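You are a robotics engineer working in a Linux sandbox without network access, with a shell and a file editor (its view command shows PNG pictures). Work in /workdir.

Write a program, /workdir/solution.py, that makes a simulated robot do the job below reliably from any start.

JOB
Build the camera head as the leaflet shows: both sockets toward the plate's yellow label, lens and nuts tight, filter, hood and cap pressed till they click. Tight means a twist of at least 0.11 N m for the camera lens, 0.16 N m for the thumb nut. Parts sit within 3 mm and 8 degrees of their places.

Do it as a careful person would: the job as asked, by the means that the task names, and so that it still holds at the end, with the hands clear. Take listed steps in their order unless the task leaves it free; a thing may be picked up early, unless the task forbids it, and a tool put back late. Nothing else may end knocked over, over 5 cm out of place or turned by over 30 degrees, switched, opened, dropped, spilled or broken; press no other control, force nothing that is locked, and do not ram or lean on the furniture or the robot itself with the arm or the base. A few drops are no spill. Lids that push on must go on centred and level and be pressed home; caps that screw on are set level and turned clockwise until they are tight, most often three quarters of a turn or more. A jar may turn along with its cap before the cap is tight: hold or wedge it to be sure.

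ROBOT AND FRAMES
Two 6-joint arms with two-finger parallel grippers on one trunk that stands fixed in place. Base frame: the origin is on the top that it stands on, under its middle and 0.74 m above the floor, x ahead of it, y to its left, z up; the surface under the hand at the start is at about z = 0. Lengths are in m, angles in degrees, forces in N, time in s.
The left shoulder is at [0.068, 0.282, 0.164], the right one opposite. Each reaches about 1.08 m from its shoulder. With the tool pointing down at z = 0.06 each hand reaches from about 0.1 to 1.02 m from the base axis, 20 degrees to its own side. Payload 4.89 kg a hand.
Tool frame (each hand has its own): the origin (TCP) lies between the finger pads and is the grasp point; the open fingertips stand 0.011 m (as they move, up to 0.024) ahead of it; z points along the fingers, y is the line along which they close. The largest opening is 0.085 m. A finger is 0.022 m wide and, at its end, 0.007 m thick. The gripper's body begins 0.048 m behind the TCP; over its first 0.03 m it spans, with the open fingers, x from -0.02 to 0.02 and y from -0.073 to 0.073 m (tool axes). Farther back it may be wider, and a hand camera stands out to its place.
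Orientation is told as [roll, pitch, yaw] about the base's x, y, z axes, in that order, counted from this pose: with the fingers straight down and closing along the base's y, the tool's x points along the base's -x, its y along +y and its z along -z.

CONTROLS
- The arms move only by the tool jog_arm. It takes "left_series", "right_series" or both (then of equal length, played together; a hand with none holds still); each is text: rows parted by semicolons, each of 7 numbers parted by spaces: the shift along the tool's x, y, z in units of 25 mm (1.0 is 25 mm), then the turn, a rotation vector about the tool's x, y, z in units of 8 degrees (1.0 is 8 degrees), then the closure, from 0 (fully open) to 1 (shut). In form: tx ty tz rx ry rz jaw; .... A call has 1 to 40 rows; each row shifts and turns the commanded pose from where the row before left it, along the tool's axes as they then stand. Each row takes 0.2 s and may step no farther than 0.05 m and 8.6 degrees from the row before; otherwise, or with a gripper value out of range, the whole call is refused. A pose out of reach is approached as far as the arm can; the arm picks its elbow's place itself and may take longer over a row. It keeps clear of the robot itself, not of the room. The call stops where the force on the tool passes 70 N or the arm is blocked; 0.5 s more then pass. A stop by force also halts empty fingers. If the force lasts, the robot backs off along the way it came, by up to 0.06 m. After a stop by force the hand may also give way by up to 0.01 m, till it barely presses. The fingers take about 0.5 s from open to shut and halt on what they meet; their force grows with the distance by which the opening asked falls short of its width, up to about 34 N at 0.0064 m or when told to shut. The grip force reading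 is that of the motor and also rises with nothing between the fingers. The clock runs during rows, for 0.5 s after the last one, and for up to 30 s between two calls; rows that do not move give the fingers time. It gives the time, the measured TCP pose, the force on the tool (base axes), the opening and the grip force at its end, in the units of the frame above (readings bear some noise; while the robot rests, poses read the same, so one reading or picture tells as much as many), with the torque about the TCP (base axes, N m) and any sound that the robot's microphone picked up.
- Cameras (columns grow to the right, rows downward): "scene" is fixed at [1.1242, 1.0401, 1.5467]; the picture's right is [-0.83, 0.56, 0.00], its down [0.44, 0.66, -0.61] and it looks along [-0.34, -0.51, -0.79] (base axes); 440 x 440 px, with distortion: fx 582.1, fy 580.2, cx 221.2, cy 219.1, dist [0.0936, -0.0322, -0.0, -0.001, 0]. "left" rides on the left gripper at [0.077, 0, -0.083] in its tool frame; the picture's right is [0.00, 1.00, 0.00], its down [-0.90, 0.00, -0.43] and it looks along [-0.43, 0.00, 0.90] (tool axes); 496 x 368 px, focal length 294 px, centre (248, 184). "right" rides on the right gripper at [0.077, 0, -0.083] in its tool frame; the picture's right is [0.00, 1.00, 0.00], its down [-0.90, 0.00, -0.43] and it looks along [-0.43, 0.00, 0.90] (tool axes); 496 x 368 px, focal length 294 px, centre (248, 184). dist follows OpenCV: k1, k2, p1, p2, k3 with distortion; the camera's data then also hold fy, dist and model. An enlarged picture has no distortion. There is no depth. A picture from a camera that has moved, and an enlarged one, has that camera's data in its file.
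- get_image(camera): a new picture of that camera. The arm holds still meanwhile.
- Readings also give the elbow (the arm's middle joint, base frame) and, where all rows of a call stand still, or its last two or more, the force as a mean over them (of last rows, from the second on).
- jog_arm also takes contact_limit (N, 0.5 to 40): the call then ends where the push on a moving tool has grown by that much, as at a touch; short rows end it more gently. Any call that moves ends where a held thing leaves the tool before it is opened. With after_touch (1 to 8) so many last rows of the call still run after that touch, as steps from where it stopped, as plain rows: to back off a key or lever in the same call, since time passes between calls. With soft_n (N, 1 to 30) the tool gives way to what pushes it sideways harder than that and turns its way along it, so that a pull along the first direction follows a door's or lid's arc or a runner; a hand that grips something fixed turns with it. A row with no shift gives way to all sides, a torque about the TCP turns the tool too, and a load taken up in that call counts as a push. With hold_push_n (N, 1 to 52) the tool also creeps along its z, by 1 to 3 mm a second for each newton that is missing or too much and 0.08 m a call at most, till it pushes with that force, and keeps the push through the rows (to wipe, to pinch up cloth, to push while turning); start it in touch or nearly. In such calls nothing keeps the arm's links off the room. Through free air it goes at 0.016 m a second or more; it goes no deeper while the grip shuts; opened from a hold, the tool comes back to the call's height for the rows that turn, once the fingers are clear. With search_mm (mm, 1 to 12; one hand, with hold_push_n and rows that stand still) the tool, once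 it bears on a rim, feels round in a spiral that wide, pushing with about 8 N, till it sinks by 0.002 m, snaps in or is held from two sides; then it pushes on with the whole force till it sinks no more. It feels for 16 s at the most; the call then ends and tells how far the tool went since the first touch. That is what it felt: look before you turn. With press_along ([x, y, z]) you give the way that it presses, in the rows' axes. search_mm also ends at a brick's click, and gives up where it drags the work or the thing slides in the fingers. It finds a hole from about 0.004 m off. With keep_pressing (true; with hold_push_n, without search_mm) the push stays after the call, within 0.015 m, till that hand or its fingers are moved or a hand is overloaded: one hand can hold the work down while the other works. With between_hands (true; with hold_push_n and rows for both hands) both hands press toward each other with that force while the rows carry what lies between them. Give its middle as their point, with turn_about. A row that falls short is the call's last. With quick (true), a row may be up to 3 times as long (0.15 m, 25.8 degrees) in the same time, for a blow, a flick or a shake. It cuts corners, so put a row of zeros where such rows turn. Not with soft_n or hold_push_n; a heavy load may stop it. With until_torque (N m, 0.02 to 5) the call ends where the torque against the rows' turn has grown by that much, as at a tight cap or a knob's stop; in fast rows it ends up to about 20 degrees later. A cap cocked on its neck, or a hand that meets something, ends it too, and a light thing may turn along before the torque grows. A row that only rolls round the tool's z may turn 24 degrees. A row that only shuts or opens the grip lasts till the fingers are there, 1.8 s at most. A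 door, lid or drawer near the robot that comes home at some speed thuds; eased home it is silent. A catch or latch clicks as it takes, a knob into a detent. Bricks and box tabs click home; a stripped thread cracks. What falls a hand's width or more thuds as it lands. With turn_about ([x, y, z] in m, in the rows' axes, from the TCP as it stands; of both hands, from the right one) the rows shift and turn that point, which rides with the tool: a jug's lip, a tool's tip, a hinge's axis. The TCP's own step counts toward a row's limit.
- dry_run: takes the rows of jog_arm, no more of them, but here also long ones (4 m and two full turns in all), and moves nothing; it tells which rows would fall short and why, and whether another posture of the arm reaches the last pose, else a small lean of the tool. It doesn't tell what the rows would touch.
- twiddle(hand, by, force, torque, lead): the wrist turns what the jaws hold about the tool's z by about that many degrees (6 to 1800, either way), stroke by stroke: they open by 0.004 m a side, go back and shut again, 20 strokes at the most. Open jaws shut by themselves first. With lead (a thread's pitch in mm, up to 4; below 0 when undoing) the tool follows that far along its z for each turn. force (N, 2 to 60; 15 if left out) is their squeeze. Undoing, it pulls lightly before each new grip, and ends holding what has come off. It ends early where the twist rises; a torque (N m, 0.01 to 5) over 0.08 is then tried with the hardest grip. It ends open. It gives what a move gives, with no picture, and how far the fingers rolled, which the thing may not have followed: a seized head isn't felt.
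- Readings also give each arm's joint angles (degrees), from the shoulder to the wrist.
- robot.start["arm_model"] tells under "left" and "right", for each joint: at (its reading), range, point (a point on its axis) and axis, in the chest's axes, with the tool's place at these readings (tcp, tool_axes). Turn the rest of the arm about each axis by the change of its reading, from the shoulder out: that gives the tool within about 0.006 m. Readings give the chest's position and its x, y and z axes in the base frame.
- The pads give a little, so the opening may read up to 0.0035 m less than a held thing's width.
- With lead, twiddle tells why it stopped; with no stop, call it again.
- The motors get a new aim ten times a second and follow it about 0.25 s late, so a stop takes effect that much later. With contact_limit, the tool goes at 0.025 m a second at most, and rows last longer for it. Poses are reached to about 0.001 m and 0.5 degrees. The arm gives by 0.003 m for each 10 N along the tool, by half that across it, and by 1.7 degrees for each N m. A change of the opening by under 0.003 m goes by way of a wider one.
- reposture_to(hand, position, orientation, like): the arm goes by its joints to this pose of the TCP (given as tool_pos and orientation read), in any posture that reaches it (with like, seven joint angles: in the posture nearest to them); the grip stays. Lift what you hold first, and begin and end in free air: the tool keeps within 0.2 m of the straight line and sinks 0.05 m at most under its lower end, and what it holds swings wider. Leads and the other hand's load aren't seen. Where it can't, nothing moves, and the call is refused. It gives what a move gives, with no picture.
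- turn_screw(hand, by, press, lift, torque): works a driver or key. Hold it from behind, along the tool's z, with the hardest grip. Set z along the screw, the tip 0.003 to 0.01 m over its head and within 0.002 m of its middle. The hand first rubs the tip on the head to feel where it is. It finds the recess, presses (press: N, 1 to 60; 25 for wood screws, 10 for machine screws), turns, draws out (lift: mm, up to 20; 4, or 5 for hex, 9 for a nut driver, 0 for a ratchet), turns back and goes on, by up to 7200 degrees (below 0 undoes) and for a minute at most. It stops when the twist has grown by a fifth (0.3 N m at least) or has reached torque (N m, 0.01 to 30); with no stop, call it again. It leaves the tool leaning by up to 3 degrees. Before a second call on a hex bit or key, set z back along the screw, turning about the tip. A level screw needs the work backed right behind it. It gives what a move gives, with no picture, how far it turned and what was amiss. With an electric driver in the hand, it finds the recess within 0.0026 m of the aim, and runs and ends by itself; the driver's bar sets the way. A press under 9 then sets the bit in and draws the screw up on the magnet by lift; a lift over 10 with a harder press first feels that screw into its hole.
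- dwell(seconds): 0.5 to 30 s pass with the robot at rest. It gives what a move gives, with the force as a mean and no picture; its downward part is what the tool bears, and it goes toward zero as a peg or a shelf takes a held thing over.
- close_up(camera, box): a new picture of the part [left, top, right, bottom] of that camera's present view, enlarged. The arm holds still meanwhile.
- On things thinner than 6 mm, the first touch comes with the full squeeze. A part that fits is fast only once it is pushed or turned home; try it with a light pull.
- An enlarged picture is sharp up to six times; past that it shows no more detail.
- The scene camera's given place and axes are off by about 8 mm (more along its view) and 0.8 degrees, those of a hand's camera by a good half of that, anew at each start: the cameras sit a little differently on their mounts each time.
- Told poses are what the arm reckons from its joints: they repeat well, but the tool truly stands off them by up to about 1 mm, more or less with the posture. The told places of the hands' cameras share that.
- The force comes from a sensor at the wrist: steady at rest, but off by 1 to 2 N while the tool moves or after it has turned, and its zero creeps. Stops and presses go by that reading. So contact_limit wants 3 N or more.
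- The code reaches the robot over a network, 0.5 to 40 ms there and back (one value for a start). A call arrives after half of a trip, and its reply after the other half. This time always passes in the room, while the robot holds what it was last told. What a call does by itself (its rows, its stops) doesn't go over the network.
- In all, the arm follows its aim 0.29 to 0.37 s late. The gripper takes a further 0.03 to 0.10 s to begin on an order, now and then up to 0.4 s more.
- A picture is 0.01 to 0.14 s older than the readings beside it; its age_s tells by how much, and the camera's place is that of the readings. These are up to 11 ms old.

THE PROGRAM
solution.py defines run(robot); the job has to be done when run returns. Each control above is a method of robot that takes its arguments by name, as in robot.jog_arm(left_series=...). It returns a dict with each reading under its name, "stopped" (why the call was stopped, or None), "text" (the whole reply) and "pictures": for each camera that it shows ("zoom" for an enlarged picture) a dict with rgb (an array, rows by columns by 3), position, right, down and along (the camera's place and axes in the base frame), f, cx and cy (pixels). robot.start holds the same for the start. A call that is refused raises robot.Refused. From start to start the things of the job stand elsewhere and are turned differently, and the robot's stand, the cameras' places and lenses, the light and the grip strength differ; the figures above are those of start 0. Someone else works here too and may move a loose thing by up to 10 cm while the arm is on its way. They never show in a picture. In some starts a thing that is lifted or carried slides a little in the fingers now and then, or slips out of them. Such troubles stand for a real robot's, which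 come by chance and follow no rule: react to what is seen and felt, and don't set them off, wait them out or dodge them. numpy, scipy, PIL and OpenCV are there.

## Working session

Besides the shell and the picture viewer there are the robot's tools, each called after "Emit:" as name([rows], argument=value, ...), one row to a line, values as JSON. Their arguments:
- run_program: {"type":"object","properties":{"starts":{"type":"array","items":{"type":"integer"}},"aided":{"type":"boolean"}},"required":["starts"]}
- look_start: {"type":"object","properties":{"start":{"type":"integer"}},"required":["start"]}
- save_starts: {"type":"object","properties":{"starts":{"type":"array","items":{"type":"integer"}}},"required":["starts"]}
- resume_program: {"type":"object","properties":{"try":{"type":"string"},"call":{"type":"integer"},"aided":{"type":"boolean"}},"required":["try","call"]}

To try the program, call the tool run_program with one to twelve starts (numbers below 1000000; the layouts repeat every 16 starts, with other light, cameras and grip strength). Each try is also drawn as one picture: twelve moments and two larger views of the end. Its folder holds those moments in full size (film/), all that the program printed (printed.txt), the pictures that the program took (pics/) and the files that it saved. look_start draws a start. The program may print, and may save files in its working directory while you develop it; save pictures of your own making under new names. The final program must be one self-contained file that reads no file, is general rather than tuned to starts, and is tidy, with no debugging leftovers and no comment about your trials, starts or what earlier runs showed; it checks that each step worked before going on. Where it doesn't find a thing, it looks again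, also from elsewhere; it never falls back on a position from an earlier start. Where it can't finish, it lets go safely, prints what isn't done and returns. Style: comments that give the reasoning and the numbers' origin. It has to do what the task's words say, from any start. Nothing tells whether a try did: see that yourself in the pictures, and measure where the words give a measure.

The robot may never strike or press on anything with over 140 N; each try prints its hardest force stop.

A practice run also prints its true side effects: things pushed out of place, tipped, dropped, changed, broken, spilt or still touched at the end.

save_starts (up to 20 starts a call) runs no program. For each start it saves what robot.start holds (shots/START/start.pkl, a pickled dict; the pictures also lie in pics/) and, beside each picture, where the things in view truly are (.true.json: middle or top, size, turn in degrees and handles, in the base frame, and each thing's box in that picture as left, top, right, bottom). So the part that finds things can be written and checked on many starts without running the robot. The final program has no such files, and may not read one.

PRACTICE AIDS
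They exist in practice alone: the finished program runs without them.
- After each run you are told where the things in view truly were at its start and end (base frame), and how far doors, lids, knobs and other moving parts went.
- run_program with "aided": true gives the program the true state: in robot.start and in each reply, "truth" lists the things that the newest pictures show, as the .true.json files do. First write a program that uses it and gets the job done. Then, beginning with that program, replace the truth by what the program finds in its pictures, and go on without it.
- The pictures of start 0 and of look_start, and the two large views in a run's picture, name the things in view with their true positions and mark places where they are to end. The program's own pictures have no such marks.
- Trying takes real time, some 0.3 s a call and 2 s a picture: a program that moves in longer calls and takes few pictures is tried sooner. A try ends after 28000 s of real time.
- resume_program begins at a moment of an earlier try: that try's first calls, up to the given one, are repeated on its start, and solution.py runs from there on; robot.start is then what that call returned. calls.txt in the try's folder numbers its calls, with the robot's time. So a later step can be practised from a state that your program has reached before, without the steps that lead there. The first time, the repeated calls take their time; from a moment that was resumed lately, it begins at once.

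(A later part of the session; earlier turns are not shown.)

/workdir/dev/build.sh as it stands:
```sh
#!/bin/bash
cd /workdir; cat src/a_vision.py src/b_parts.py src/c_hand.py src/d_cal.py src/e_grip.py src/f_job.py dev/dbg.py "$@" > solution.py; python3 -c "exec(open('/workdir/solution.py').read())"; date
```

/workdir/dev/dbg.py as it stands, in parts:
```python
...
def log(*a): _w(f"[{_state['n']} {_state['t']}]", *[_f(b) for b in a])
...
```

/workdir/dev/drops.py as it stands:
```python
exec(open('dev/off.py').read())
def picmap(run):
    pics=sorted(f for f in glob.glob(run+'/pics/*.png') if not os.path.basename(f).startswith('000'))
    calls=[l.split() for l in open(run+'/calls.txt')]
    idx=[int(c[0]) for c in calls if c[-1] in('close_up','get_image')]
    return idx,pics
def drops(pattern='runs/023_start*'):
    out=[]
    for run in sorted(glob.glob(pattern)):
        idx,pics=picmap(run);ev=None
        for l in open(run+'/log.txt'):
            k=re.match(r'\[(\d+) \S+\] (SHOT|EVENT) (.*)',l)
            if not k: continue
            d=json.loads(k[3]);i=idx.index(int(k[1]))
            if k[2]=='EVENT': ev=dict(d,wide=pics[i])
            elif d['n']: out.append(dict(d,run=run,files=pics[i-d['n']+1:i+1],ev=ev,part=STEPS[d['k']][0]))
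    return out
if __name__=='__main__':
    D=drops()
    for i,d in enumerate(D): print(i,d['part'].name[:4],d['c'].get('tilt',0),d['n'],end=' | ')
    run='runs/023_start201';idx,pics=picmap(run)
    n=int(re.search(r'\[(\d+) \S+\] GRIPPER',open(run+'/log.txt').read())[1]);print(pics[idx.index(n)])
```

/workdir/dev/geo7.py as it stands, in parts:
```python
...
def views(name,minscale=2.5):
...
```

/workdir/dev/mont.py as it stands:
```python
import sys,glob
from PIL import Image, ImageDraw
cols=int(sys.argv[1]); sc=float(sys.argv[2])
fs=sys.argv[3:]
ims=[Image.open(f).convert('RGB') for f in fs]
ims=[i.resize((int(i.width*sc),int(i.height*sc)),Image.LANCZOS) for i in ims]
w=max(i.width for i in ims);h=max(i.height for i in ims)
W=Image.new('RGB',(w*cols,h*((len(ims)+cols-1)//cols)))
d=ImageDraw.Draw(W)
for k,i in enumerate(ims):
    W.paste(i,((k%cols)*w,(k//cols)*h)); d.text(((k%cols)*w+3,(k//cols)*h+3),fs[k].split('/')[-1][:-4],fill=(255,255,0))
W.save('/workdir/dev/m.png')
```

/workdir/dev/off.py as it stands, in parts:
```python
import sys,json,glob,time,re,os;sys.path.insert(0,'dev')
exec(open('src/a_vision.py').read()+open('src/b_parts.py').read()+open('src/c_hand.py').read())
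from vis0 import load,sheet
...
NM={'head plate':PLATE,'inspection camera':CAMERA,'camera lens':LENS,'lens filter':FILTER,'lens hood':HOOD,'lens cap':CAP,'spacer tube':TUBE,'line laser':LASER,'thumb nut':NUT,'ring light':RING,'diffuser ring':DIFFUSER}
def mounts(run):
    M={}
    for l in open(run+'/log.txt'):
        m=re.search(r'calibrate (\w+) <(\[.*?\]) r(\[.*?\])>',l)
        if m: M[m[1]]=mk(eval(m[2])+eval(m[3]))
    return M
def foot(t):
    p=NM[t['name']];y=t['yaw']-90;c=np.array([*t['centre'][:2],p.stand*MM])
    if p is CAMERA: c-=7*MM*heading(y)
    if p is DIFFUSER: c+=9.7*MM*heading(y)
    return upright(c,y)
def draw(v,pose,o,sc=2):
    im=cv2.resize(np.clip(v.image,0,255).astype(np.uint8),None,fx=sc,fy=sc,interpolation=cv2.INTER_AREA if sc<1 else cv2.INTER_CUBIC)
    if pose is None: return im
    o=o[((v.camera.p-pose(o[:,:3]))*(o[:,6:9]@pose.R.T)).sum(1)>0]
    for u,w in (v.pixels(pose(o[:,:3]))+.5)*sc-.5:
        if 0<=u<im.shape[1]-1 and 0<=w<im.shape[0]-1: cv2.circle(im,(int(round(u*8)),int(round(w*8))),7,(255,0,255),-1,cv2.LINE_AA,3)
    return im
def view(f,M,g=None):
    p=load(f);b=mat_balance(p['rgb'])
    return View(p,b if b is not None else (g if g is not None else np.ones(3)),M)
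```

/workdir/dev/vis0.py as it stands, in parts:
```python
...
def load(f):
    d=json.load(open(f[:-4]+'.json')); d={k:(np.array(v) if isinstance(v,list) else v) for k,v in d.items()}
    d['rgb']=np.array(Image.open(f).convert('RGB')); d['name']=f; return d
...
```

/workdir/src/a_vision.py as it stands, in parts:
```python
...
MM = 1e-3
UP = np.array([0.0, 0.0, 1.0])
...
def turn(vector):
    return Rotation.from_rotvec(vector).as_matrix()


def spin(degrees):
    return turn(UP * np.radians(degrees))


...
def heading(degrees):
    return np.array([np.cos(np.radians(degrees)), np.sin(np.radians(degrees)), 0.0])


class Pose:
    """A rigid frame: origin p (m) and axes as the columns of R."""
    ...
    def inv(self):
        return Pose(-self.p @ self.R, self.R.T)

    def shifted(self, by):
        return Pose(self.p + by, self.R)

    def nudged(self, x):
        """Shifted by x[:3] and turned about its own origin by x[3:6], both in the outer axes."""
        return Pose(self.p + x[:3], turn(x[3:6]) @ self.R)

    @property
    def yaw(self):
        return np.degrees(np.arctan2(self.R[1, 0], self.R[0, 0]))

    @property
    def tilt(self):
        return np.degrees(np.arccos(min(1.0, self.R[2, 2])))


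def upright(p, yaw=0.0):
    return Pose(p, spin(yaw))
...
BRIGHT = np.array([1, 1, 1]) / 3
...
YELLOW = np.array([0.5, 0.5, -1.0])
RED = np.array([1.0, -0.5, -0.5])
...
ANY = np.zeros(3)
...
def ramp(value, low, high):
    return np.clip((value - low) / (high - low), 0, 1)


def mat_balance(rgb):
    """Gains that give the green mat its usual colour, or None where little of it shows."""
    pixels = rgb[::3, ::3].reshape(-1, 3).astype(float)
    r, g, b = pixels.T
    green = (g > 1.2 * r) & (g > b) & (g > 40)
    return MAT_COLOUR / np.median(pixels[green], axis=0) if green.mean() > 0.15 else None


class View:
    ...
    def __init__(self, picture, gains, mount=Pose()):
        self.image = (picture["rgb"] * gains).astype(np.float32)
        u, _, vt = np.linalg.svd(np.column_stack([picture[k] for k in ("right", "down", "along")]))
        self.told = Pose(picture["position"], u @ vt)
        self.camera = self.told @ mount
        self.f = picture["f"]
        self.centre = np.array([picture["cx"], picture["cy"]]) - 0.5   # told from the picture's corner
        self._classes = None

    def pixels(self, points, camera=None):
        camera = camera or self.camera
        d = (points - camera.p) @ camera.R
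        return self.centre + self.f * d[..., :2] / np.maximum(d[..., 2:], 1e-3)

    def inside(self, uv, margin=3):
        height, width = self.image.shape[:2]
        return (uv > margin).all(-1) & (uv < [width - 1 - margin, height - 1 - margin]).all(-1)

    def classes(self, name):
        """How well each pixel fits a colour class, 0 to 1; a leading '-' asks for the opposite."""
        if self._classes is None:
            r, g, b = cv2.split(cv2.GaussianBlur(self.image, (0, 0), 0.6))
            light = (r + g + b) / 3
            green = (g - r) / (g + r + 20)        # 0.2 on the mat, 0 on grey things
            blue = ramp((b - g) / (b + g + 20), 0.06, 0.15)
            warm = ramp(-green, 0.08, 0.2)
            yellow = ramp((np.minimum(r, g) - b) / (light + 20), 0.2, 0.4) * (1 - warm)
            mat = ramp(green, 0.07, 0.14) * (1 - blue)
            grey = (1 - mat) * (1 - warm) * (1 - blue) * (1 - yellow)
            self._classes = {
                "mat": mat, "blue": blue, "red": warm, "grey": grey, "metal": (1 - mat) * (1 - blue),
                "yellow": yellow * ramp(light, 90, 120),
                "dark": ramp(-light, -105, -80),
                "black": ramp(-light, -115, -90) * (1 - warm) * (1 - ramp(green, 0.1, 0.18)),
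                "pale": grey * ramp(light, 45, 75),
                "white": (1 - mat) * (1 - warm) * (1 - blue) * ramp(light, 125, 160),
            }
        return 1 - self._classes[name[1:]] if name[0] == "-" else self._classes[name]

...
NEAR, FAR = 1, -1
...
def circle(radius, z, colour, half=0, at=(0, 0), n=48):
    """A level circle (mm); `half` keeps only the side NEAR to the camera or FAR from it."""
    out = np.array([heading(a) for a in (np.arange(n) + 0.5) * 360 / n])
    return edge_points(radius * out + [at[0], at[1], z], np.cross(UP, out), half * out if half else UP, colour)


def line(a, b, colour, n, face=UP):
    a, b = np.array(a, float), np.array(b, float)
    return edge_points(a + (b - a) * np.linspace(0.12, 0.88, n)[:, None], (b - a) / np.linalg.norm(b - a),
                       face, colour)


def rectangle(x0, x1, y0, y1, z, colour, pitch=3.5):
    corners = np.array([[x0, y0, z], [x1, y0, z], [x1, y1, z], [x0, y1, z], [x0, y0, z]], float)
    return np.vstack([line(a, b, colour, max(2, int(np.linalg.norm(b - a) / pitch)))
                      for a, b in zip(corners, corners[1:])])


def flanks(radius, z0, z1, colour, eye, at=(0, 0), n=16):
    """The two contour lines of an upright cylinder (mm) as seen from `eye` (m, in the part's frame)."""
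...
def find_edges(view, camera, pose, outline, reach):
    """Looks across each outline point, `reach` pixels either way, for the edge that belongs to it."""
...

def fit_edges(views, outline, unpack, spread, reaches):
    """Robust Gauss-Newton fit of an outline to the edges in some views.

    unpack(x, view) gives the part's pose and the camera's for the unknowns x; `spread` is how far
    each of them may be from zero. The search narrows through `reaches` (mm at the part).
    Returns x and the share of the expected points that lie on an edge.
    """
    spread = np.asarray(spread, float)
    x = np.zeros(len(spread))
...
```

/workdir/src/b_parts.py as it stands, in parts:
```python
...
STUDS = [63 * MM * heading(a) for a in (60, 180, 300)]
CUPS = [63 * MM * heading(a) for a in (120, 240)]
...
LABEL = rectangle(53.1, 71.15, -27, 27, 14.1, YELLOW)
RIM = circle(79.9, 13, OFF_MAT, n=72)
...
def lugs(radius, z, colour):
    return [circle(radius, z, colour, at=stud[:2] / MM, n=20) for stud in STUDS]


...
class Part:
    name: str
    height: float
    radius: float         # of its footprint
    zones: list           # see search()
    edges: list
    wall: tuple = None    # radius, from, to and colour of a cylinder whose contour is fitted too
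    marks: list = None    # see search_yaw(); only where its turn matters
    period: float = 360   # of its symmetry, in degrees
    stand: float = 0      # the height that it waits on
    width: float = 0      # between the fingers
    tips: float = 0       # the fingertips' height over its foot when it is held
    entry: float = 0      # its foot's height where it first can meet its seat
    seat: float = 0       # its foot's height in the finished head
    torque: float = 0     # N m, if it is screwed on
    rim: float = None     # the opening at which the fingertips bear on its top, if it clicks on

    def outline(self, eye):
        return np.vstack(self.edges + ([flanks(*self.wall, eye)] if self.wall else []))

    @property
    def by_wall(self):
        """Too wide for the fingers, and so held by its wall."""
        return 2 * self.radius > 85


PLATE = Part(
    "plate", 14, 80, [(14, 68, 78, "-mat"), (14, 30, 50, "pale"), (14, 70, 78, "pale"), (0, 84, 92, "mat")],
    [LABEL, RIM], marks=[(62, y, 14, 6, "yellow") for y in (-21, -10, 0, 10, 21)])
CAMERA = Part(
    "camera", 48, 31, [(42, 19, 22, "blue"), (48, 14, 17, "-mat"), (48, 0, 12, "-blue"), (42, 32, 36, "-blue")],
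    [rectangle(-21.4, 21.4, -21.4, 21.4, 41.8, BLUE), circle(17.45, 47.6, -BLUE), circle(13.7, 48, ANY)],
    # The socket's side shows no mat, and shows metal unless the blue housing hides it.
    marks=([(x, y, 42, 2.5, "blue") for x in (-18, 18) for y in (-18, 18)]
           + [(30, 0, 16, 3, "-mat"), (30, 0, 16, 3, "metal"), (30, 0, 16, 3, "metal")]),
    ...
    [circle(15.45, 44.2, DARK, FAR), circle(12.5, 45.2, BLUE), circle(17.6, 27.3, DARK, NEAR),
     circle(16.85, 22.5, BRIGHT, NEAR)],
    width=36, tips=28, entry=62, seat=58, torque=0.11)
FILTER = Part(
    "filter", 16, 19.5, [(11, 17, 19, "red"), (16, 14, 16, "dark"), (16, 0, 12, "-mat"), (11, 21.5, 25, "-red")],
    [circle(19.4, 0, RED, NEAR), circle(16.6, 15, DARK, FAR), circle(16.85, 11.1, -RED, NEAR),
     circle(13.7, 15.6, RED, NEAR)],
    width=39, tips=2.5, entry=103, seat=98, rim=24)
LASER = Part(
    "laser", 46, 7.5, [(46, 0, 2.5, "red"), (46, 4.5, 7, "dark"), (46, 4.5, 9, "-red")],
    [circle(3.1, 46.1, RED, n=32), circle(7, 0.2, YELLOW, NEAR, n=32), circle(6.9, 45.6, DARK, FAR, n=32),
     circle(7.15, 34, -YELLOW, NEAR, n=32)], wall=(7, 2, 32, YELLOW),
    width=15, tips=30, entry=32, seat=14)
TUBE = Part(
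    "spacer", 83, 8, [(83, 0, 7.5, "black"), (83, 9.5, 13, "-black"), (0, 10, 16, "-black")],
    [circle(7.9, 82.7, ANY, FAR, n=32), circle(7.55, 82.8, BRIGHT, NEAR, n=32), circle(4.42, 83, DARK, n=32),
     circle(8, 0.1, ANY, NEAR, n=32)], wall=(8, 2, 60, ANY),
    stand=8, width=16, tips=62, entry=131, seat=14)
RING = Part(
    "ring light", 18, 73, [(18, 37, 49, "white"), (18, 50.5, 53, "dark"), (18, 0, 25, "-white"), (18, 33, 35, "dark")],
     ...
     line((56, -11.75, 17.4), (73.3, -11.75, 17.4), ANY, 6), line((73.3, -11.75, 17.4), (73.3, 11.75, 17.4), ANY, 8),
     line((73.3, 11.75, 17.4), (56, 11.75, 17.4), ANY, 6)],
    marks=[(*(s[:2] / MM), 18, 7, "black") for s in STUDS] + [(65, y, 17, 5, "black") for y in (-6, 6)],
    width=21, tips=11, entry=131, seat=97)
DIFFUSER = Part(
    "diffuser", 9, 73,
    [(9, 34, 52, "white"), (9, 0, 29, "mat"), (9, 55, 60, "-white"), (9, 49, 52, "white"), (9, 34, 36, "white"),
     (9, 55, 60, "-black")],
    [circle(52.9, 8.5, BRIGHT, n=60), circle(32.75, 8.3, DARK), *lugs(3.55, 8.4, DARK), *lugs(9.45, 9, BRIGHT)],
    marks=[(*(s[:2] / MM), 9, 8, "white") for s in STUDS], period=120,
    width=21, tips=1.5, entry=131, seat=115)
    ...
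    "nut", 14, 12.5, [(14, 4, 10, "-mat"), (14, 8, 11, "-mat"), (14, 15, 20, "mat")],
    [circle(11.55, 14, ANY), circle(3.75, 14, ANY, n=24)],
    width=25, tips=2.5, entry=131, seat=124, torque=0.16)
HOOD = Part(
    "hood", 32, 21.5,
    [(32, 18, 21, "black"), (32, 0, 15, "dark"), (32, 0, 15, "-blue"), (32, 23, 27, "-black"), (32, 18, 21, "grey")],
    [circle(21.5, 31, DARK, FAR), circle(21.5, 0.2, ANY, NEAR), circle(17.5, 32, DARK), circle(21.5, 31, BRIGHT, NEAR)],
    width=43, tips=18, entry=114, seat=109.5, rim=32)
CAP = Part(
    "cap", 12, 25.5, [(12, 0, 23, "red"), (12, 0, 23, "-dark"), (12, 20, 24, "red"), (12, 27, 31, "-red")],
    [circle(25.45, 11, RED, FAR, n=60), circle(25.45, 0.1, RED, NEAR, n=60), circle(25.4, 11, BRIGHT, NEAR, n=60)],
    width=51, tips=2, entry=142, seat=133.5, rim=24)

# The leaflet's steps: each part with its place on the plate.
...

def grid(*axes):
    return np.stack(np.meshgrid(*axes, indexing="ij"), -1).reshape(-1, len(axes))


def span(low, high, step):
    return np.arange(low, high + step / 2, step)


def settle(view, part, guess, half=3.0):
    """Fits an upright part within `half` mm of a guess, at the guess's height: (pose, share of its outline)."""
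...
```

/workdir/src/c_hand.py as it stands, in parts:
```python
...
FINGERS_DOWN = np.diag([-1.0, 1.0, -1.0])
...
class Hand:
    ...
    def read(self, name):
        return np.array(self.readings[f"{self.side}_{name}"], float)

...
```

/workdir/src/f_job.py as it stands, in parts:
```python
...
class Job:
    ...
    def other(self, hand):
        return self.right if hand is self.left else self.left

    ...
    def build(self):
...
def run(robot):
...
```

```bash
cd /workdir && cat > dev/t2.py <<'E'
exec(open('dev/drops.py').read().split("if __name__")[0])
import subprocess
D=drops()
sel=[int(a) for a in sys.argv[3:]]
subprocess.run(['python3','dev/mont.py',sys.argv[1],sys.argv[2]]+[f for i in sel for f in D[i]['files']])
E
python3 dev/t2.py 6 0.6 9 28 47 63 93 104 5 78 12 21 32 15; cp dev/m.png dev/m1.png; python3 dev/t2.py 6 0.6 18 22 35 72 57 4 70 92 7 100 2 29
```

```text
(no output)
```

View /workdir/dev/m1.png

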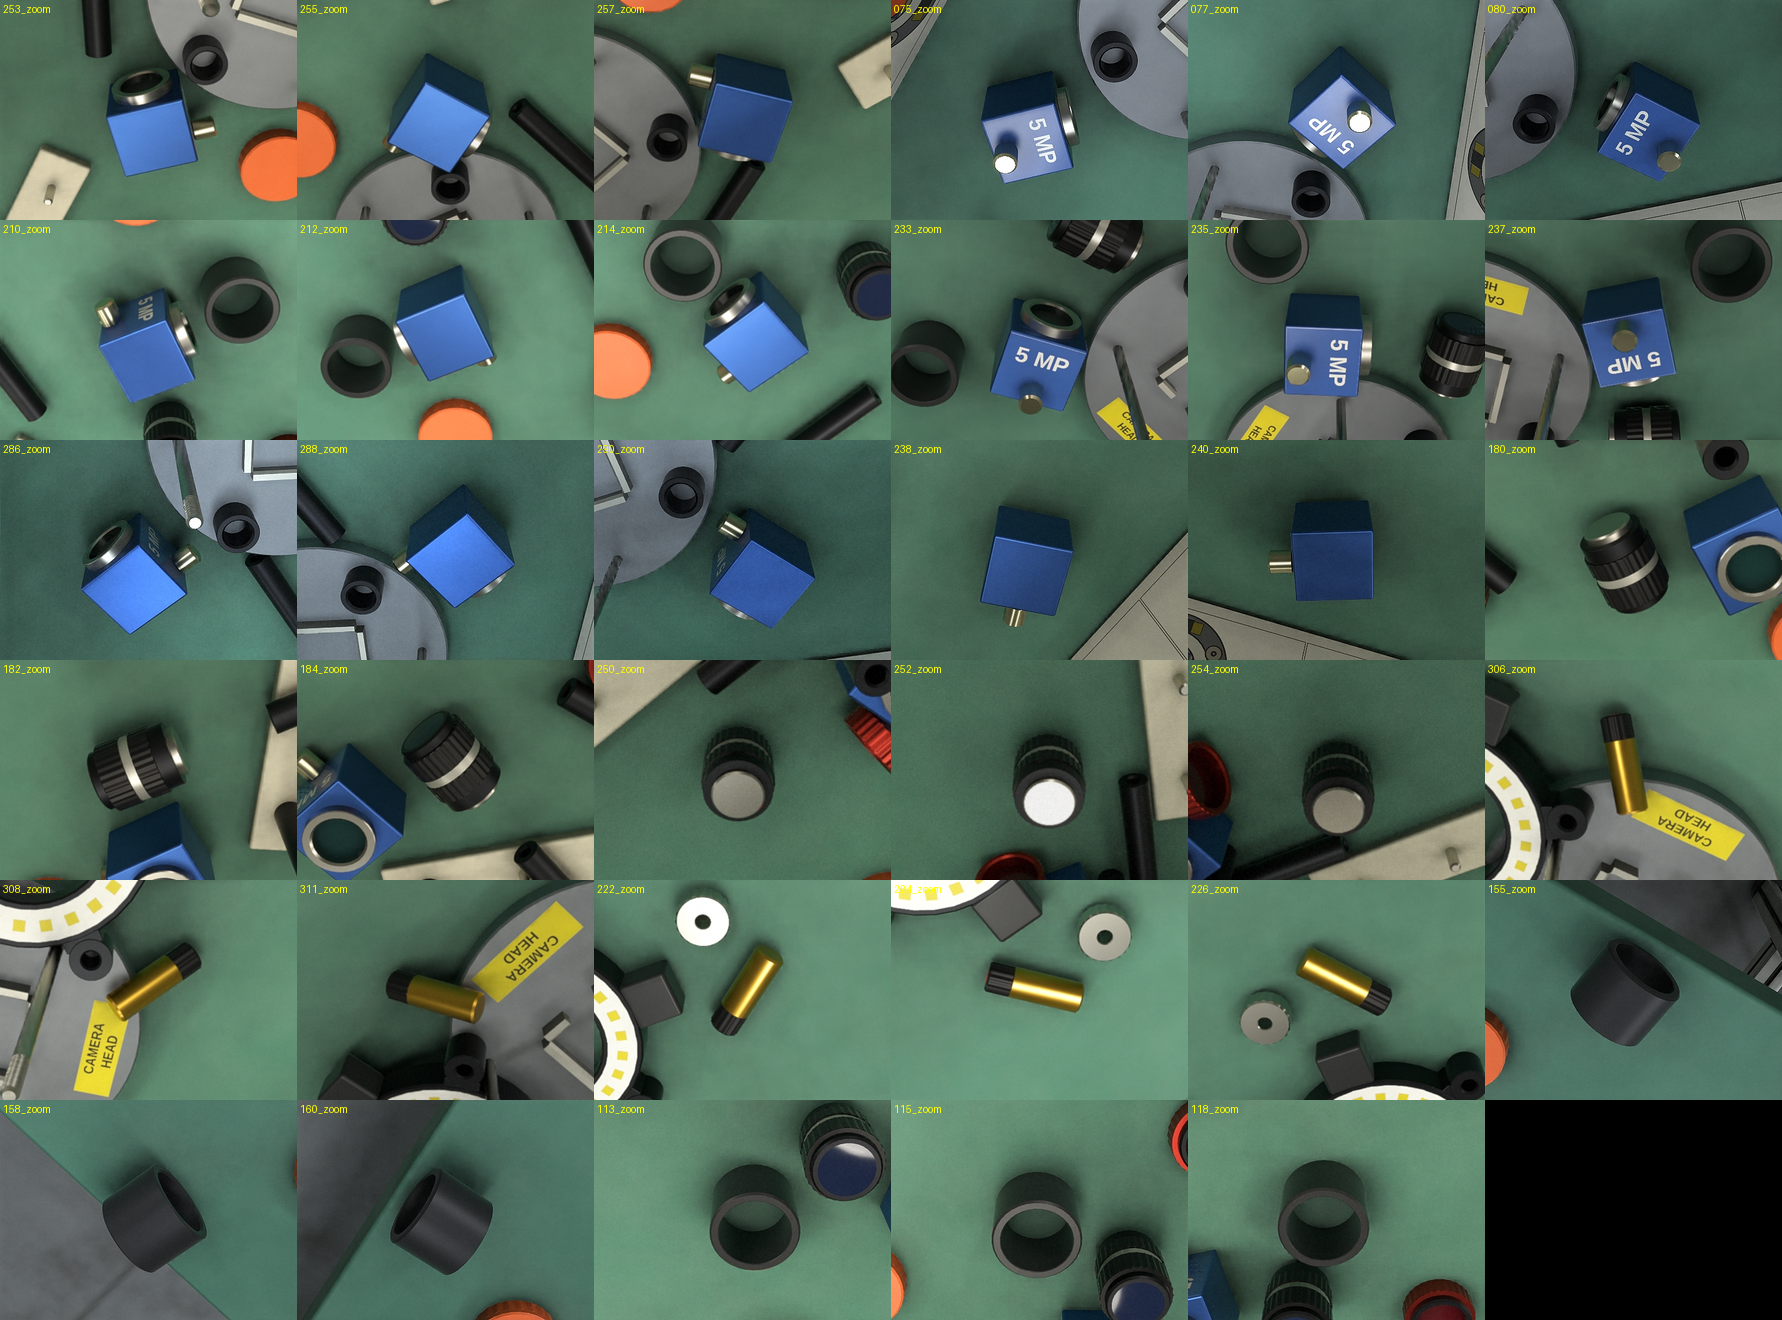

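View /workdir/dev/m.png

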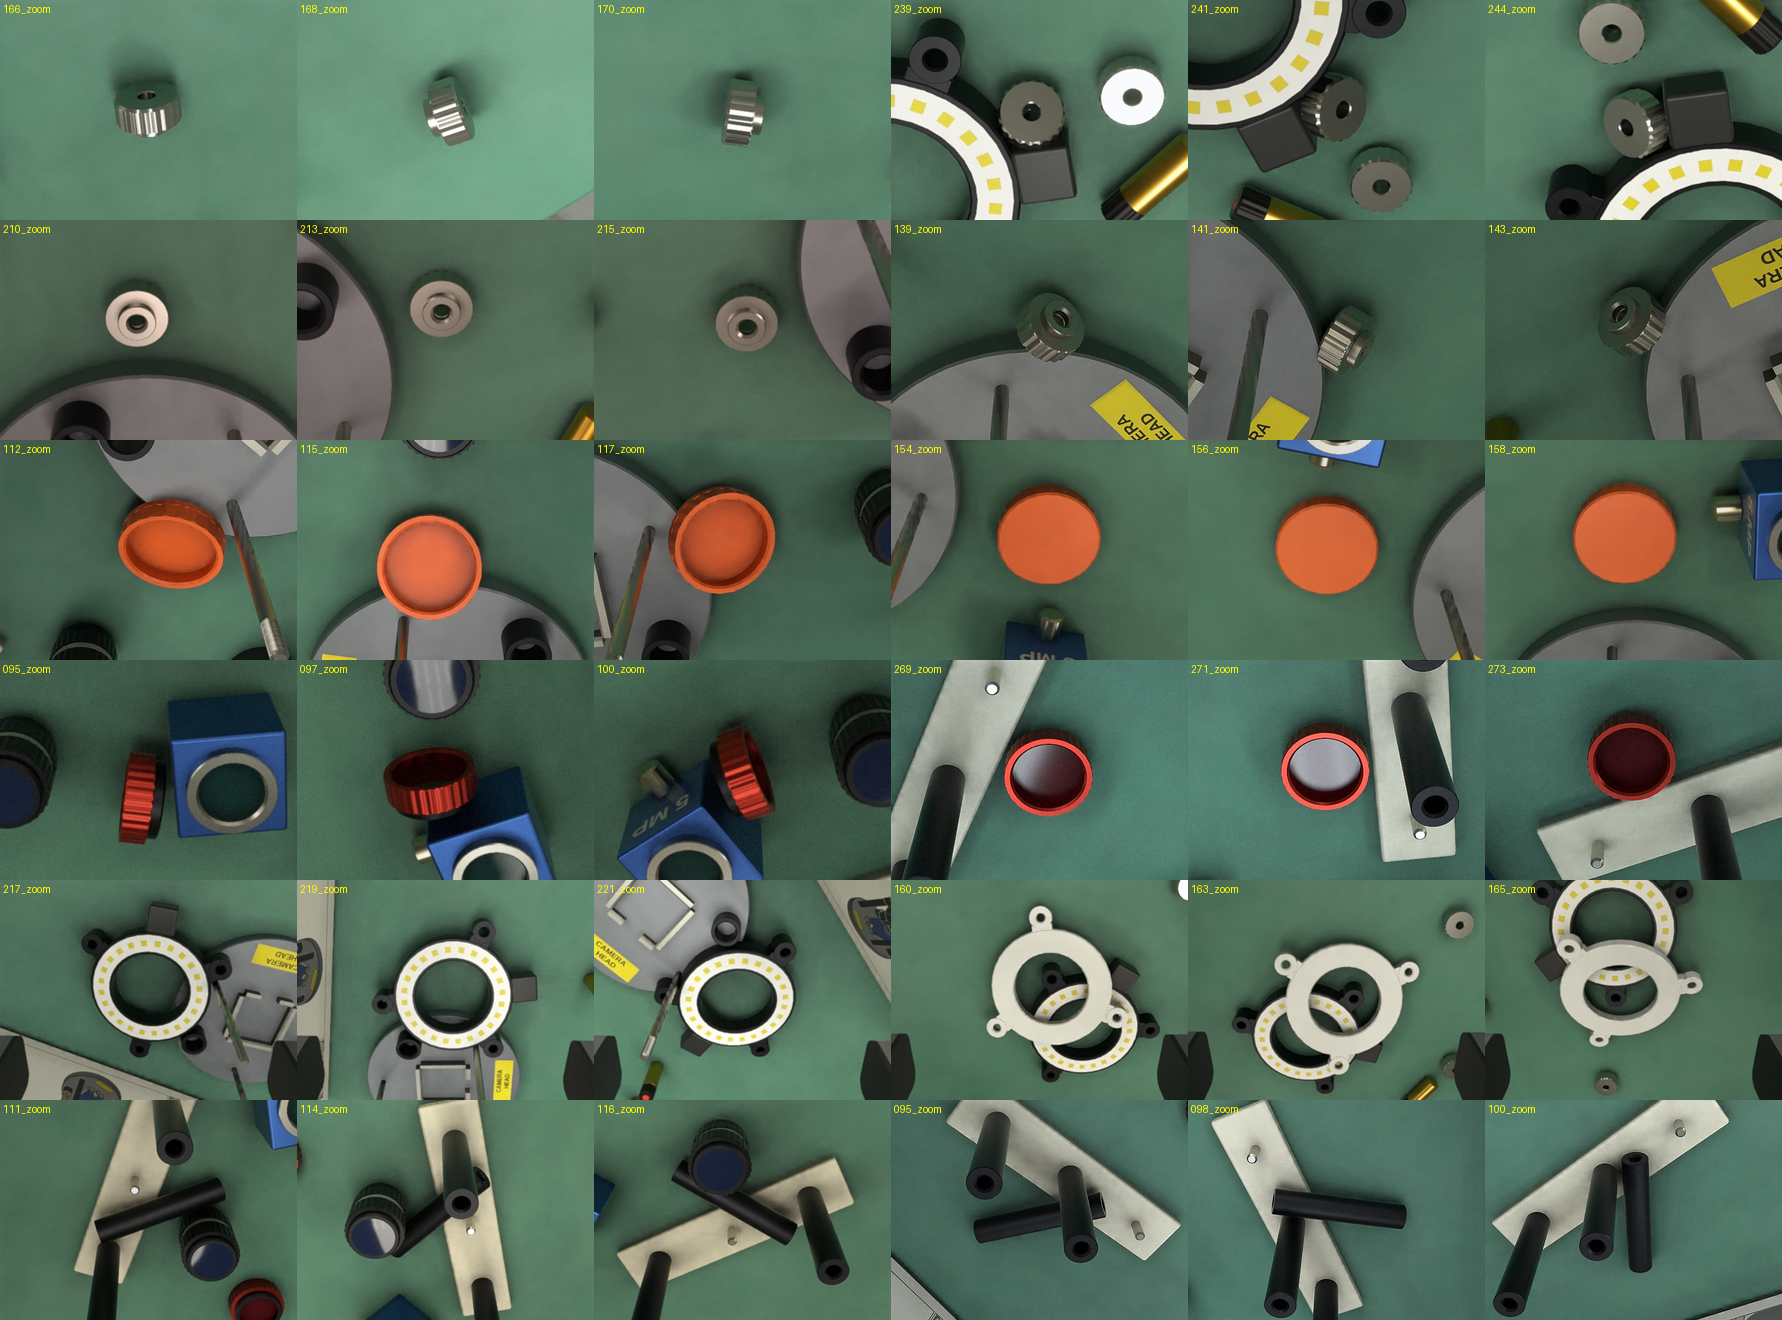

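View /workdir/runs/023_start201/pics/055_zoom.png

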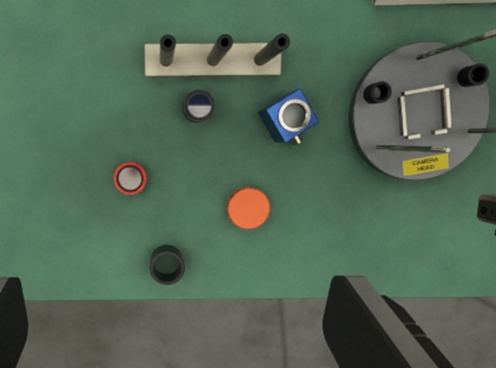

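```bash
cd /workdir && cat > src/a2_solids.py <<'E'


# ---------------------------------------------------------------- solids
# Coarse bodies (mm) with a colour class each. They serve for parts that lie in any pose, and as obstacles.

def grid(*axes):
    return np.stack(np.meshgrid(*axes, indexing="ij"), -1).reshape(-1, len(axes))


def span(low, high, step):
    return np.arange(low, high + step / 2, step)


def fill(low, high, step):
    """Evenly spaced values that include both ends."""
    return np.linspace(low, high, int((high - low) / step) + 2)


@dataclass(eq=False)
class Barrel:
    z0: float
    z1: float
    radius: float
    bore: float
    colour: str
    at: tuple = (0, 0)

    def depth(self, p):
        r = np.linalg.norm(p[..., :2] - self.at, axis=-1)
        return np.min([self.radius - r, r - (self.bore or -99), p[..., 2] - self.z0, self.z1 - p[..., 2]], axis=0)

    def points(self, step):
        return np.vstack([[[r * np.cos(a) + self.at[0], r * np.sin(a) + self.at[1], z]
                           for a, z in grid(fill(0, 2 * np.pi, step / max(r, step)), fill(self.z0, self.z1, step))]
                          for r in fill(self.bore, self.radius, step)])

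    def edges(self, eye):
        return np.vstack([circle(r, z, ANY, at=self.at, n=int(3 * r)) for r in (self.radius, self.bore) if r
                          for z in (self.z0, self.z1)]
                         + [flanks(self.radius, self.z0, self.z1, ANY, eye, self.at, int(self.z1 - self.z0) // 2)])


@dataclass(eq=False)
class Block:
    z0: float
    z1: float
    half: tuple
    colour: str
    at: tuple = (0, 0)

    @property
    def radius(self):
        return np.hypot(*self.half)

    def depth(self, p):
        return np.min([(self.half - np.abs(p[..., :2] - self.at)).min(-1), p[..., 2] - self.z0, self.z1 - p[..., 2]], axis=0)

    def points(self, step):
        return grid(*[fill(m - h, m + h, step) for m, h in zip(self.at, self.half)], fill(self.z0, self.z1, step))

    def edges(self, eye):
        xs, ys = ((m - h, m + h) for m, h in zip(self.at, self.half))
        return np.vstack([rectangle(*xs, *ys, z, ANY, 2) for z in (self.z0, self.z1)]
                         + [line((x, y, self.z0), (x, y, self.z1), ANY, int(self.z1 - self.z0) // 2) for x in xs for y in ys])
E
python3 - <<'E'
def sub(f,a,b):
    s=open(f).read(); assert s.count(a)==1,(f,a,s.count(a)); open(f,'w').write(s.replace(a,b))
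f='src/b_parts.py'
sub(f,'''def grid(*axes):
    return np.stack(np.meshgrid(*axes, indexing="ij"), -1).reshape(-1, len(axes))


def span(low, high, step):
    return np.arange(low, high + step / 2, step)


''','')
sub(f,'''    edges: list
''','''    edges: list
    solids: list          # the first is the one that the fingers take when the part lies askew
''')
sub(f,'''    [LABEL, RIM], marks''','''    [LABEL, RIM],
    [Barrel(14, 131, 3, 0, "grey", at) for at in LUGS] + [Barrel(14, 32, 12, 8, "black", cup[:2] / MM) for cup in CUPS]
    + [Block(14, 22, (27.5, 27.5), "grey")],
    marks''')
sub(f,'''WALL = ''','''LUGS = [stud[:2] / MM for stud in STUDS]
WALL = ''')
sub(f,'''[circle(radius, z, colour, at=stud[:2] / MM, n=20) for stud in STUDS]''','''[circle(radius, z, colour, at=at, n=20) for at in LUGS]''')
sub(f,'''circle(13.7, 48, ANY)],
''','''circle(13.7, 48, ANY)],
    [Block(0, 42, (22, 22), "blue"), Barrel(42, 48, 17.5, 13.7, "metal"), Block(7, 17, (7, 5), "metal", (29, 0))],
''')
sub(f,'''     circle(16.85, 22.5, BRIGHT, NEAR)],
''','''     circle(16.85, 22.5, BRIGHT, NEAR)],
    [Barrel(4, 40, 17.3, 0, "black"), Barrel(22.5, 27.3, 17.4, 0, "-black"), Barrel(40, 45, 15.5, 12.5, "black"),
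     Barrel(40, 45, 12.5, 0, "-mat"), Barrel(0, 4, 12.5, 0, "-black")],
''')
sub(f,'''     circle(13.7, 15.6, RED, NEAR)],
''','''     circle(13.7, 15.6, RED, NEAR)],
    [Barrel(0, 11, 19.4, 16.5, "red"), Barrel(11, 16, 16.6, 13.7, "black"), Barrel(9, 11, 16.5, 0, "-mat")],
''')
sub(f,'''     circle(7.15, 34, -YELLOW, NEAR, n=32)], wall=(7, 2, 32, YELLOW),
''','''     circle(7.15, 34, -YELLOW, NEAR, n=32)],
    [Barrel(0, 34, 7, 0, "brass"), Barrel(34, 46, 7.2, 0, "black")], wall=(7, 2, 32, YELLOW),
''')
sub(f,'''     circle(8, 0.1, ANY, NEAR, n=32)], wall=(8, 2, 60, ANY),
''','''     circle(8, 0.1, ANY, NEAR, n=32)],
    [Barrel(0, 83, 8, 4.4, "black")], wall=(8, 2, 60, ANY),
''')
sub(f,'''     line((73.3, 11.75, 17.4), (56, 11.75, 17.4), ANY, 6)],
    marks=[(*(s[:2] / MM), 18, 7, "black") for s in STUDS]''','''     line((73.3, 11.75, 17.4), (56, 11.75, 17.4), ANY, 6)],
    [Barrel(0, 17, 53, 33, "black"), Barrel(17, 18.3, 49.9, 35.7, "-dark"), Block(0, 17.4, (10.5, 11.75), "black", (62.8, 0))]
    + [Barrel(0, 18, 9.5, 4.6, "black", at) for at in LUGS],
    marks=[(*at, 18, 7, "black") for at in LUGS]''')
sub(f,'''    marks=[(*(s[:2] / MM), 9, 8, "white") for s in STUDS],''','''    [Barrel(0, 8.5, 53, 33, "pale")] + [Barrel(0, 9, 9.5, 3.55, "pale", at) for at in LUGS],
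    marks=[(*at, 9, 8, "white") for at in LUGS],''')
sub(f,'''circle(3.75, 14, ANY, n=24)],
''','''circle(3.75, 14, ANY, n=24)],
    [Barrel(4, 14, 12, 3.6, "odd"), Barrel(0, 4, 7.5, 3.6, "odd")],
''')
sub(f,'''circle(21.5, 31, BRIGHT, NEAR)],
''','''circle(21.5, 31, BRIGHT, NEAR)],
    [Barrel(0, 32, 21.5, 17.5, "black")],
''')
sub(f,'''circle(25.4, 11, BRIGHT, NEAR, n=60)],
''','''circle(25.4, 11, BRIGHT, NEAR, n=60)],
    [Barrel(0, 12, 25.4, 22, "red"), Barrel(9, 12, 24, 0, "red")],
''')
f='src/a_vision.py'
sub(f,'''                "dark": ramp''','''                "brass": ramp((np.minimum(r, g) - b) / (light + 20), 0.15, 0.35) * ramp(-green, -0.12, -0.05),
                "dark": ramp''')
sub(f,'''        self._classes = None

''','''        self.hidden = np.zeros(self.image.shape[:2], bool)      # pixels that belong to known things
        self._classes = None

''')
sub(f,'''        return (uv > margin).all(-1) & (uv < [width - 1 - margin, height - 1 - margin]).all(-1)
''','''        within = (uv > margin).all(-1) & (uv < [width - 1 - margin, height - 1 - margin]).all(-1)
        u, v = (uv * within[..., None]).astype(int).T
        return within & ~self.hidden[v, u].T
''')
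E
cat > src/b2_locate.py <<'E'


# ---------------------------------------------------------------- parts in any pose

@cache
def cloud(part, step):
    """Points (m) on the part's surface, the number of each one's colour class, and those classes."""
    colours = sorted({solid.colour for solid in part.solids})
    shells = [(points := solid.points(step))[solid.depth(points) < 0.01] for solid in part.solids]
    return (np.vstack(shells) * MM,
            np.repeat([colours.index(solid.colour) for solid in part.solids], [len(s) for s in shells]), colours)


def contours(part, eye):
    """The edges of the part's solids that an eye (m, in the part's frame) can see."""
    edges = np.vstack([solid.edges(eye) for solid in part.solids])
    toward = eye - edges[:, :3]
    toward /= np.linalg.norm(toward, axis=1, keepdims=True)
    rays = edges[:, None, :3] / MM + toward[:, None] * np.geomspace(0.7, 60, 20)[:, None]
    edges[:, 6:9] = toward
    return edges[np.max([solid.depth(rays) for solid in part.solids], axis=(0, 2)) < 0.15]


def hide(view, things):
    """Marks the pixels of known things, 2 mm wider than they are."""
    mask = np.zeros(view.hidden.shape, np.uint8)
    for thing in things:
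        uv = view.pixels(thing.pose(cloud(thing.part, 3)[0]))
        width = 4 * MM * view.f / np.linalg.norm(thing.pose.p - view.camera.p)
        for u, v in uv[view.inside(uv, -0.5)]:
            cv2.circle(mask, (round(u), round(v)), round(0.6 * width), 1, -1)
    view.hidden = mask > 0


def evidence(view, colour, scale):
    """From -1 to 1 for each pixel: whether it has this colour class. `scale` is in pixels a mm."""
    if colour == "odd":     # polished metal has no colour of its own, but it differs from its surroundings
        image = cv2.GaussianBlur(np.clip(view.image, 0, 255), (0, 0), 0.7)
        usual = cv2.medianBlur(image.astype(np.uint8), min(int(25 * scale), 120) * 2 + 1).astype(np.float32)
        change = (image - usual) / usual.mean(2, keepdims=True)
        busy = np.abs(image - cv2.GaussianBlur(image, (0, 0), max(1, scale))).mean(2) / usual.mean(2)
        value = np.max([ramp(np.abs(change.mean(2)), 0.2, 0.45), ramp(np.ptp(change, axis=2), 0.15, 0.3),
                        ramp(cv2.GaussianBlur(busy, (0, 0), scale), 0.02, 0.05)], axis=0)
    else:
        value = view.classes(colour)
    return np.where(view.hidden, 0, 2 * value - 1).astype(np.float32)


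class Matcher:
    """Compares a part, painted in its colour classes, with a view, at many places of its middle at once."""

    def __init__(self, view, part, centre, cell):
        self.view, self.part = view, part
        self.points, self.labels, colours = cloud(part, cell / 1.5)
        self.points = self.points - part.middle
        scale = view.f * MM / np.linalg.norm(centre - view.camera.p)
        self.shrink, self.half = 1 / (scale * cell), int(0.6 * part.size / cell) + 2
        self.maps = [cv2.resize(evidence(view, colour, scale), None, fx=self.shrink, fy=self.shrink,
                                interpolation=cv2.INTER_AREA) for colour in colours]

    def cells(self, places):
        u, v = ((self.view.pixels(places) + 0.5) * self.shrink).astype(int).T
        return np.ravel_multi_index((v, u), self.maps[0].shape, mode="clip")

    def match(self, R, centre, cells):
        """The summed evidence under the part at some cells, and the number of cells that it covers."""
        points = self.points @ R.T + centre
        order = np.argsort(points @ (self.view.camera.p - centre))      # the nearest point is painted last
        uv = (self.view.pixels(points[order]) - self.view.pixels(centre)) * self.shrink
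        u, v = np.clip(np.round(uv).astype(int) + self.half, 0, 2 * self.half).T
        sprite = np.full((2 * self.half + 1,) * 2, -1)
        sprite[v, u] = self.labels[order]
        total = sum(cv2.filter2D(values, -1, (sprite == k).astype(np.float32), borderType=cv2.BORDER_CONSTANT)
                    for k, values in enumerate(self.maps))
        return total.ravel()[cells], (sprite >= 0).sum()


def attitudes(part):
    """Turns that cover all the ways in which the part can lie, some 12 degrees apart (20 for the camera)."""
    n = 100 if part is CAMERA else 300
    tilts, headings = np.degrees(np.arccos(np.linspace(1, -1, n))), np.arange(n) * 137.5     # a sunflower's spiral
    rolls = np.arange(0, part.period, 24) if part.marks else [0]
    return [turn(heading(a) * np.radians(tilt)) @ spin(roll) for tilt, a in zip(tilts, headings) for roll in rolls
            if tilt < 45 or not part.by_wall]


def locate(views, part, centre):
    """The pose of a part whose middle lies within some 35 mm of a point: (pose, quality from 0 to 1).

    Its painted solids are tried in all attitudes against the views' colours; the best few, and the
    same turned over, are then fitted to the edges.
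    """
    cell = max(1.3, part.size / 32)
    matchers = [Matcher(view, part, centre, cell) for view in views]
    places = centre + grid(*[span(-36, 36, max(cell, 2))] * 3) * MM
    places = places[places[:, 2] > 3 * MM]
    cells = [matcher.cells(places) for matcher in matchers]

    def place(R):
        score = sum(matcher.match(R, centre, at)[0] for matcher, at in zip(matchers, cells))
        lowest = (matchers[0].points @ R[2]).min()
        best = np.where(places[:, 2] + lowest > -cell * MM, score, -np.inf).argmax()
        return score[best], Pose(places[best], R)

    def best_few(found, n, apart):
        kept = []
        for _, pose in sorted(found, key=lambda f: -f[0]):
            axes = slice(0 if part.marks else 2, 3)
            if len(kept) < n and all(np.abs(pose.R - other.R)[:, axes].max() > apart for other in kept):
                kept.append(pose)
        return kept

    def refine(middle):
        unpack = lambda x, view: (middle.nudged(x) @ Pose(-part.middle), view.camera)
        x, _ = fit_edges(views, lambda eye: contours(part, eye), unpack, [0.004] * 3 + [0.15] * 3, (cell + 1, 1.5, 1, 0.7))
        pose, middle = unpack(x, views[0])[0], middle.nudged(x)
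        colour, area = np.sum([np.hstack(m.match(middle.R, middle.p, m.cells(middle.p[None]))) for m in matchers], axis=0)
        hits = np.concatenate([edge_hits(view, pose, contours(part, pose.inv()(view.camera.p))) for view in views])
        # Evidence is summed, not averaged, so a pose that explains more of the picture wins.
        score = colour * cell ** 2 / (0.1 * part.size) + 2 * (2 * hits.sum() - 0.8 * len(hits))
        return score, pose, np.sqrt(max(0, 0.5 + 0.5 * colour / area) * hits.sum() / max(len(hits), 40))

    nudges = [turn(0.1 * step) for step in grid(*[(-1, 0, 1)] * 3)]
    guesses = best_few([place(R) for R in attitudes(part)], 8, 0.3)
    guesses = best_few([place(nudge @ pose.R) for pose in guesses for nudge in nudges], 6, 0.25)
    if not part.marks:
        guesses += [pose @ Pose(R=FINGERS_DOWN) for pose in guesses[:3]]
    results = sorted(map(refine, guesses), key=lambda result: -result[0])
    log("locate", part.name, [(s, p.tilt, q) for s, p, q in results])
    return results[0][1:]
E
python3 - <<'E'
def sub(f,a,b):
    s=open(f).read(); assert s.count(a)==1,(f,a,s.count(a)); open(f,'w').write(s.replace(a,b))
sub('src/b_parts.py','''    @property
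    def by_wall''','''    @property
    def middle(self):
        return self.height / 2 * MM * UP

    @property
    def size(self):
        return np.hypot(2 * self.radius, self.height)

    @property
    def by_wall''')
sub('src/a_vision.py','''def fit_edges(''','''def edge_hits(view, pose, outline):
    """For each outline point that should show: whether an edge lies within 0.6 mm or a pixel of it."""
    close = max(1.0, 0.6 * MM * view.f / np.linalg.norm(pose.p - view.camera.p))
    uv, _, shown, ok = find_edges(view, view.camera, pose, outline, 2 * close)
    return (ok & (np.linalg.norm(uv - view.pixels(pose(outline[:, :3])), axis=1) < close))[shown]


def fit_edges(''')
sub('dev/build.sh','src/a_vision.py src/b_parts.py','src/a_vision.py src/a2_solids.py src/b_parts.py src/b2_locate.py')
sub('dev/off.py',"exec(open('src/a_vision.py').read()+open('src/b_parts.py').read()+open('src/c_hand.py').read())","exec(''.join(open('src/%s.py'%n).read() for n in ('a_vision','a2_solids','b_parts','b2_locate','c_hand','e_grip')))\nLOG=[]\ndef log(*a): LOG.append(a)")
E
cat > dev/det4.py <<'E'
exec(open('dev/drops.py').read().split("if __name__")[0])
cv2.setNumThreads(1)
from types import SimpleNamespace as NS
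D=drops()
def known(d,T):
    out=[]
    for t in T:
        if t['name'] not in NM or (t['name']==d['c']['name'] and np.linalg.norm(np.subtract(t['centre'],d['c']['centre']))<.011): continue
        if t.get('tilt',0)>3: continue
        po=foot(t); p=NM[t['name']]
        if p is not PLATE: po.p[2]=t['centre'][2]-p.height/2*MM
        out.append(NS(part=p,pose=po))
    return out
def case(i):
    d=D[i];M=mounts(d['run'])[d['side']];g=mat_balance(load(d['ev']['wide'])['rgb'])
    vs=[view(f,M,g) for f in d['files']]
    for v in vs: hide(v,known(d,d['ev']['T']))
    c=np.array(d['c']['centre']);t=time.time()
    rng=np.random.default_rng(i)
    po,q=locate(vs,d['part'],c*[1,1,0]+.015*UP+rng.normal(0,.006,3)*[1,1,0])
    mid=po(d['part'].middle+({CAMERA:[.007,0,0]}.get(d['part'],np.zeros(3))))
    e=np.linalg.norm(mid-c)/MM;tt=d['c'].get('tilt',0);dt=abs(po.tilt-tt)
    if d['part'] in(TUBE,HOOD): dt=min(dt,abs(180-po.tilt-tt))
    bad=e>(12 if d['part'] is DIFFUSER else 3) or dt>5
    s=f"{i} {d['part'].name[:4]} true {tt} got {po.tilt:.0f} err {e:.1f} q {q:.2f} t {time.time()-t:.1f}"+(" BAD "+" ".join(f"({a:.0f} {b:.0f} {c:.2f})" for a,b,c in LOG[-1][2][:4]) if bad else "")
    return s,[draw(v,po,contours(d['part'],po.inv()(v.camera.p)),.6) for v in vs],bad,q
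if __name__=='__main__':
    from multiprocessing import Pool
    sel=[int(a) for a in sys.argv[1:]] or range(len(D))
    R=Pool(2).map(case,sel,1)
    for s,_,bad,q in R:
        if bad or len(sel)<30 or q<.65: print(s)
    print('bad',sum(r[2] for r in R),'of',len(R))
    ims=[i for s,im,bad,q in R if bad or len(sel)<30 for i in (im+im+im)[:3]][:36]
    while len(ims)%6: ims.append(ims[0]*0)
    if ims: cv2.imwrite('dev/m.png',np.vstack([np.hstack(ims[k:k+6]) for k in range(0,len(ims),6)])[...,::-1])
E
export OMP_NUM_THREADS=1 OPENBLAS_NUM_THREADS=1; python3 dev/det4.py 9 28 5 78 21 32 18 35 57 70 92 7
```

```text
9 came true 90 got 89 err 1.8 q 0.70 t 10.5
28 came true 90 got 90 err 2.4 q 0.45 t 9.9
5 lens true 90 got 89 err 1.3 q 0.71 t 5.6
78 lens true 180 got 2 err 1.4 q 0.62 t 5.7 BAD (1010 2 0.62) (819 7 0.59) (814 178 0.61) (676 7 0.57)
21 lase true 90 got 90 err 2.1 q 0.68 t 3.4
32 hood true 90 got 91 err 1.5 q 0.79 t 2.7
18 nut true 90 got 88 err 1.8 q 0.74 t 2.2
35 nut true 180 got 178 err 1.1 q 0.90 t 2.2
57 cap true 158 got 157 err 1.4 q 0.85 t 3.4
70 filt true 90 got 89 err 1.7 q 0.78 t 6.2
92 filt true 180 got 180 err 0.9 q 0.84 t 7.0
7 ring true 8 got 8 err 1.0 q 0.71 t 6.8
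bad 1 of 12
```

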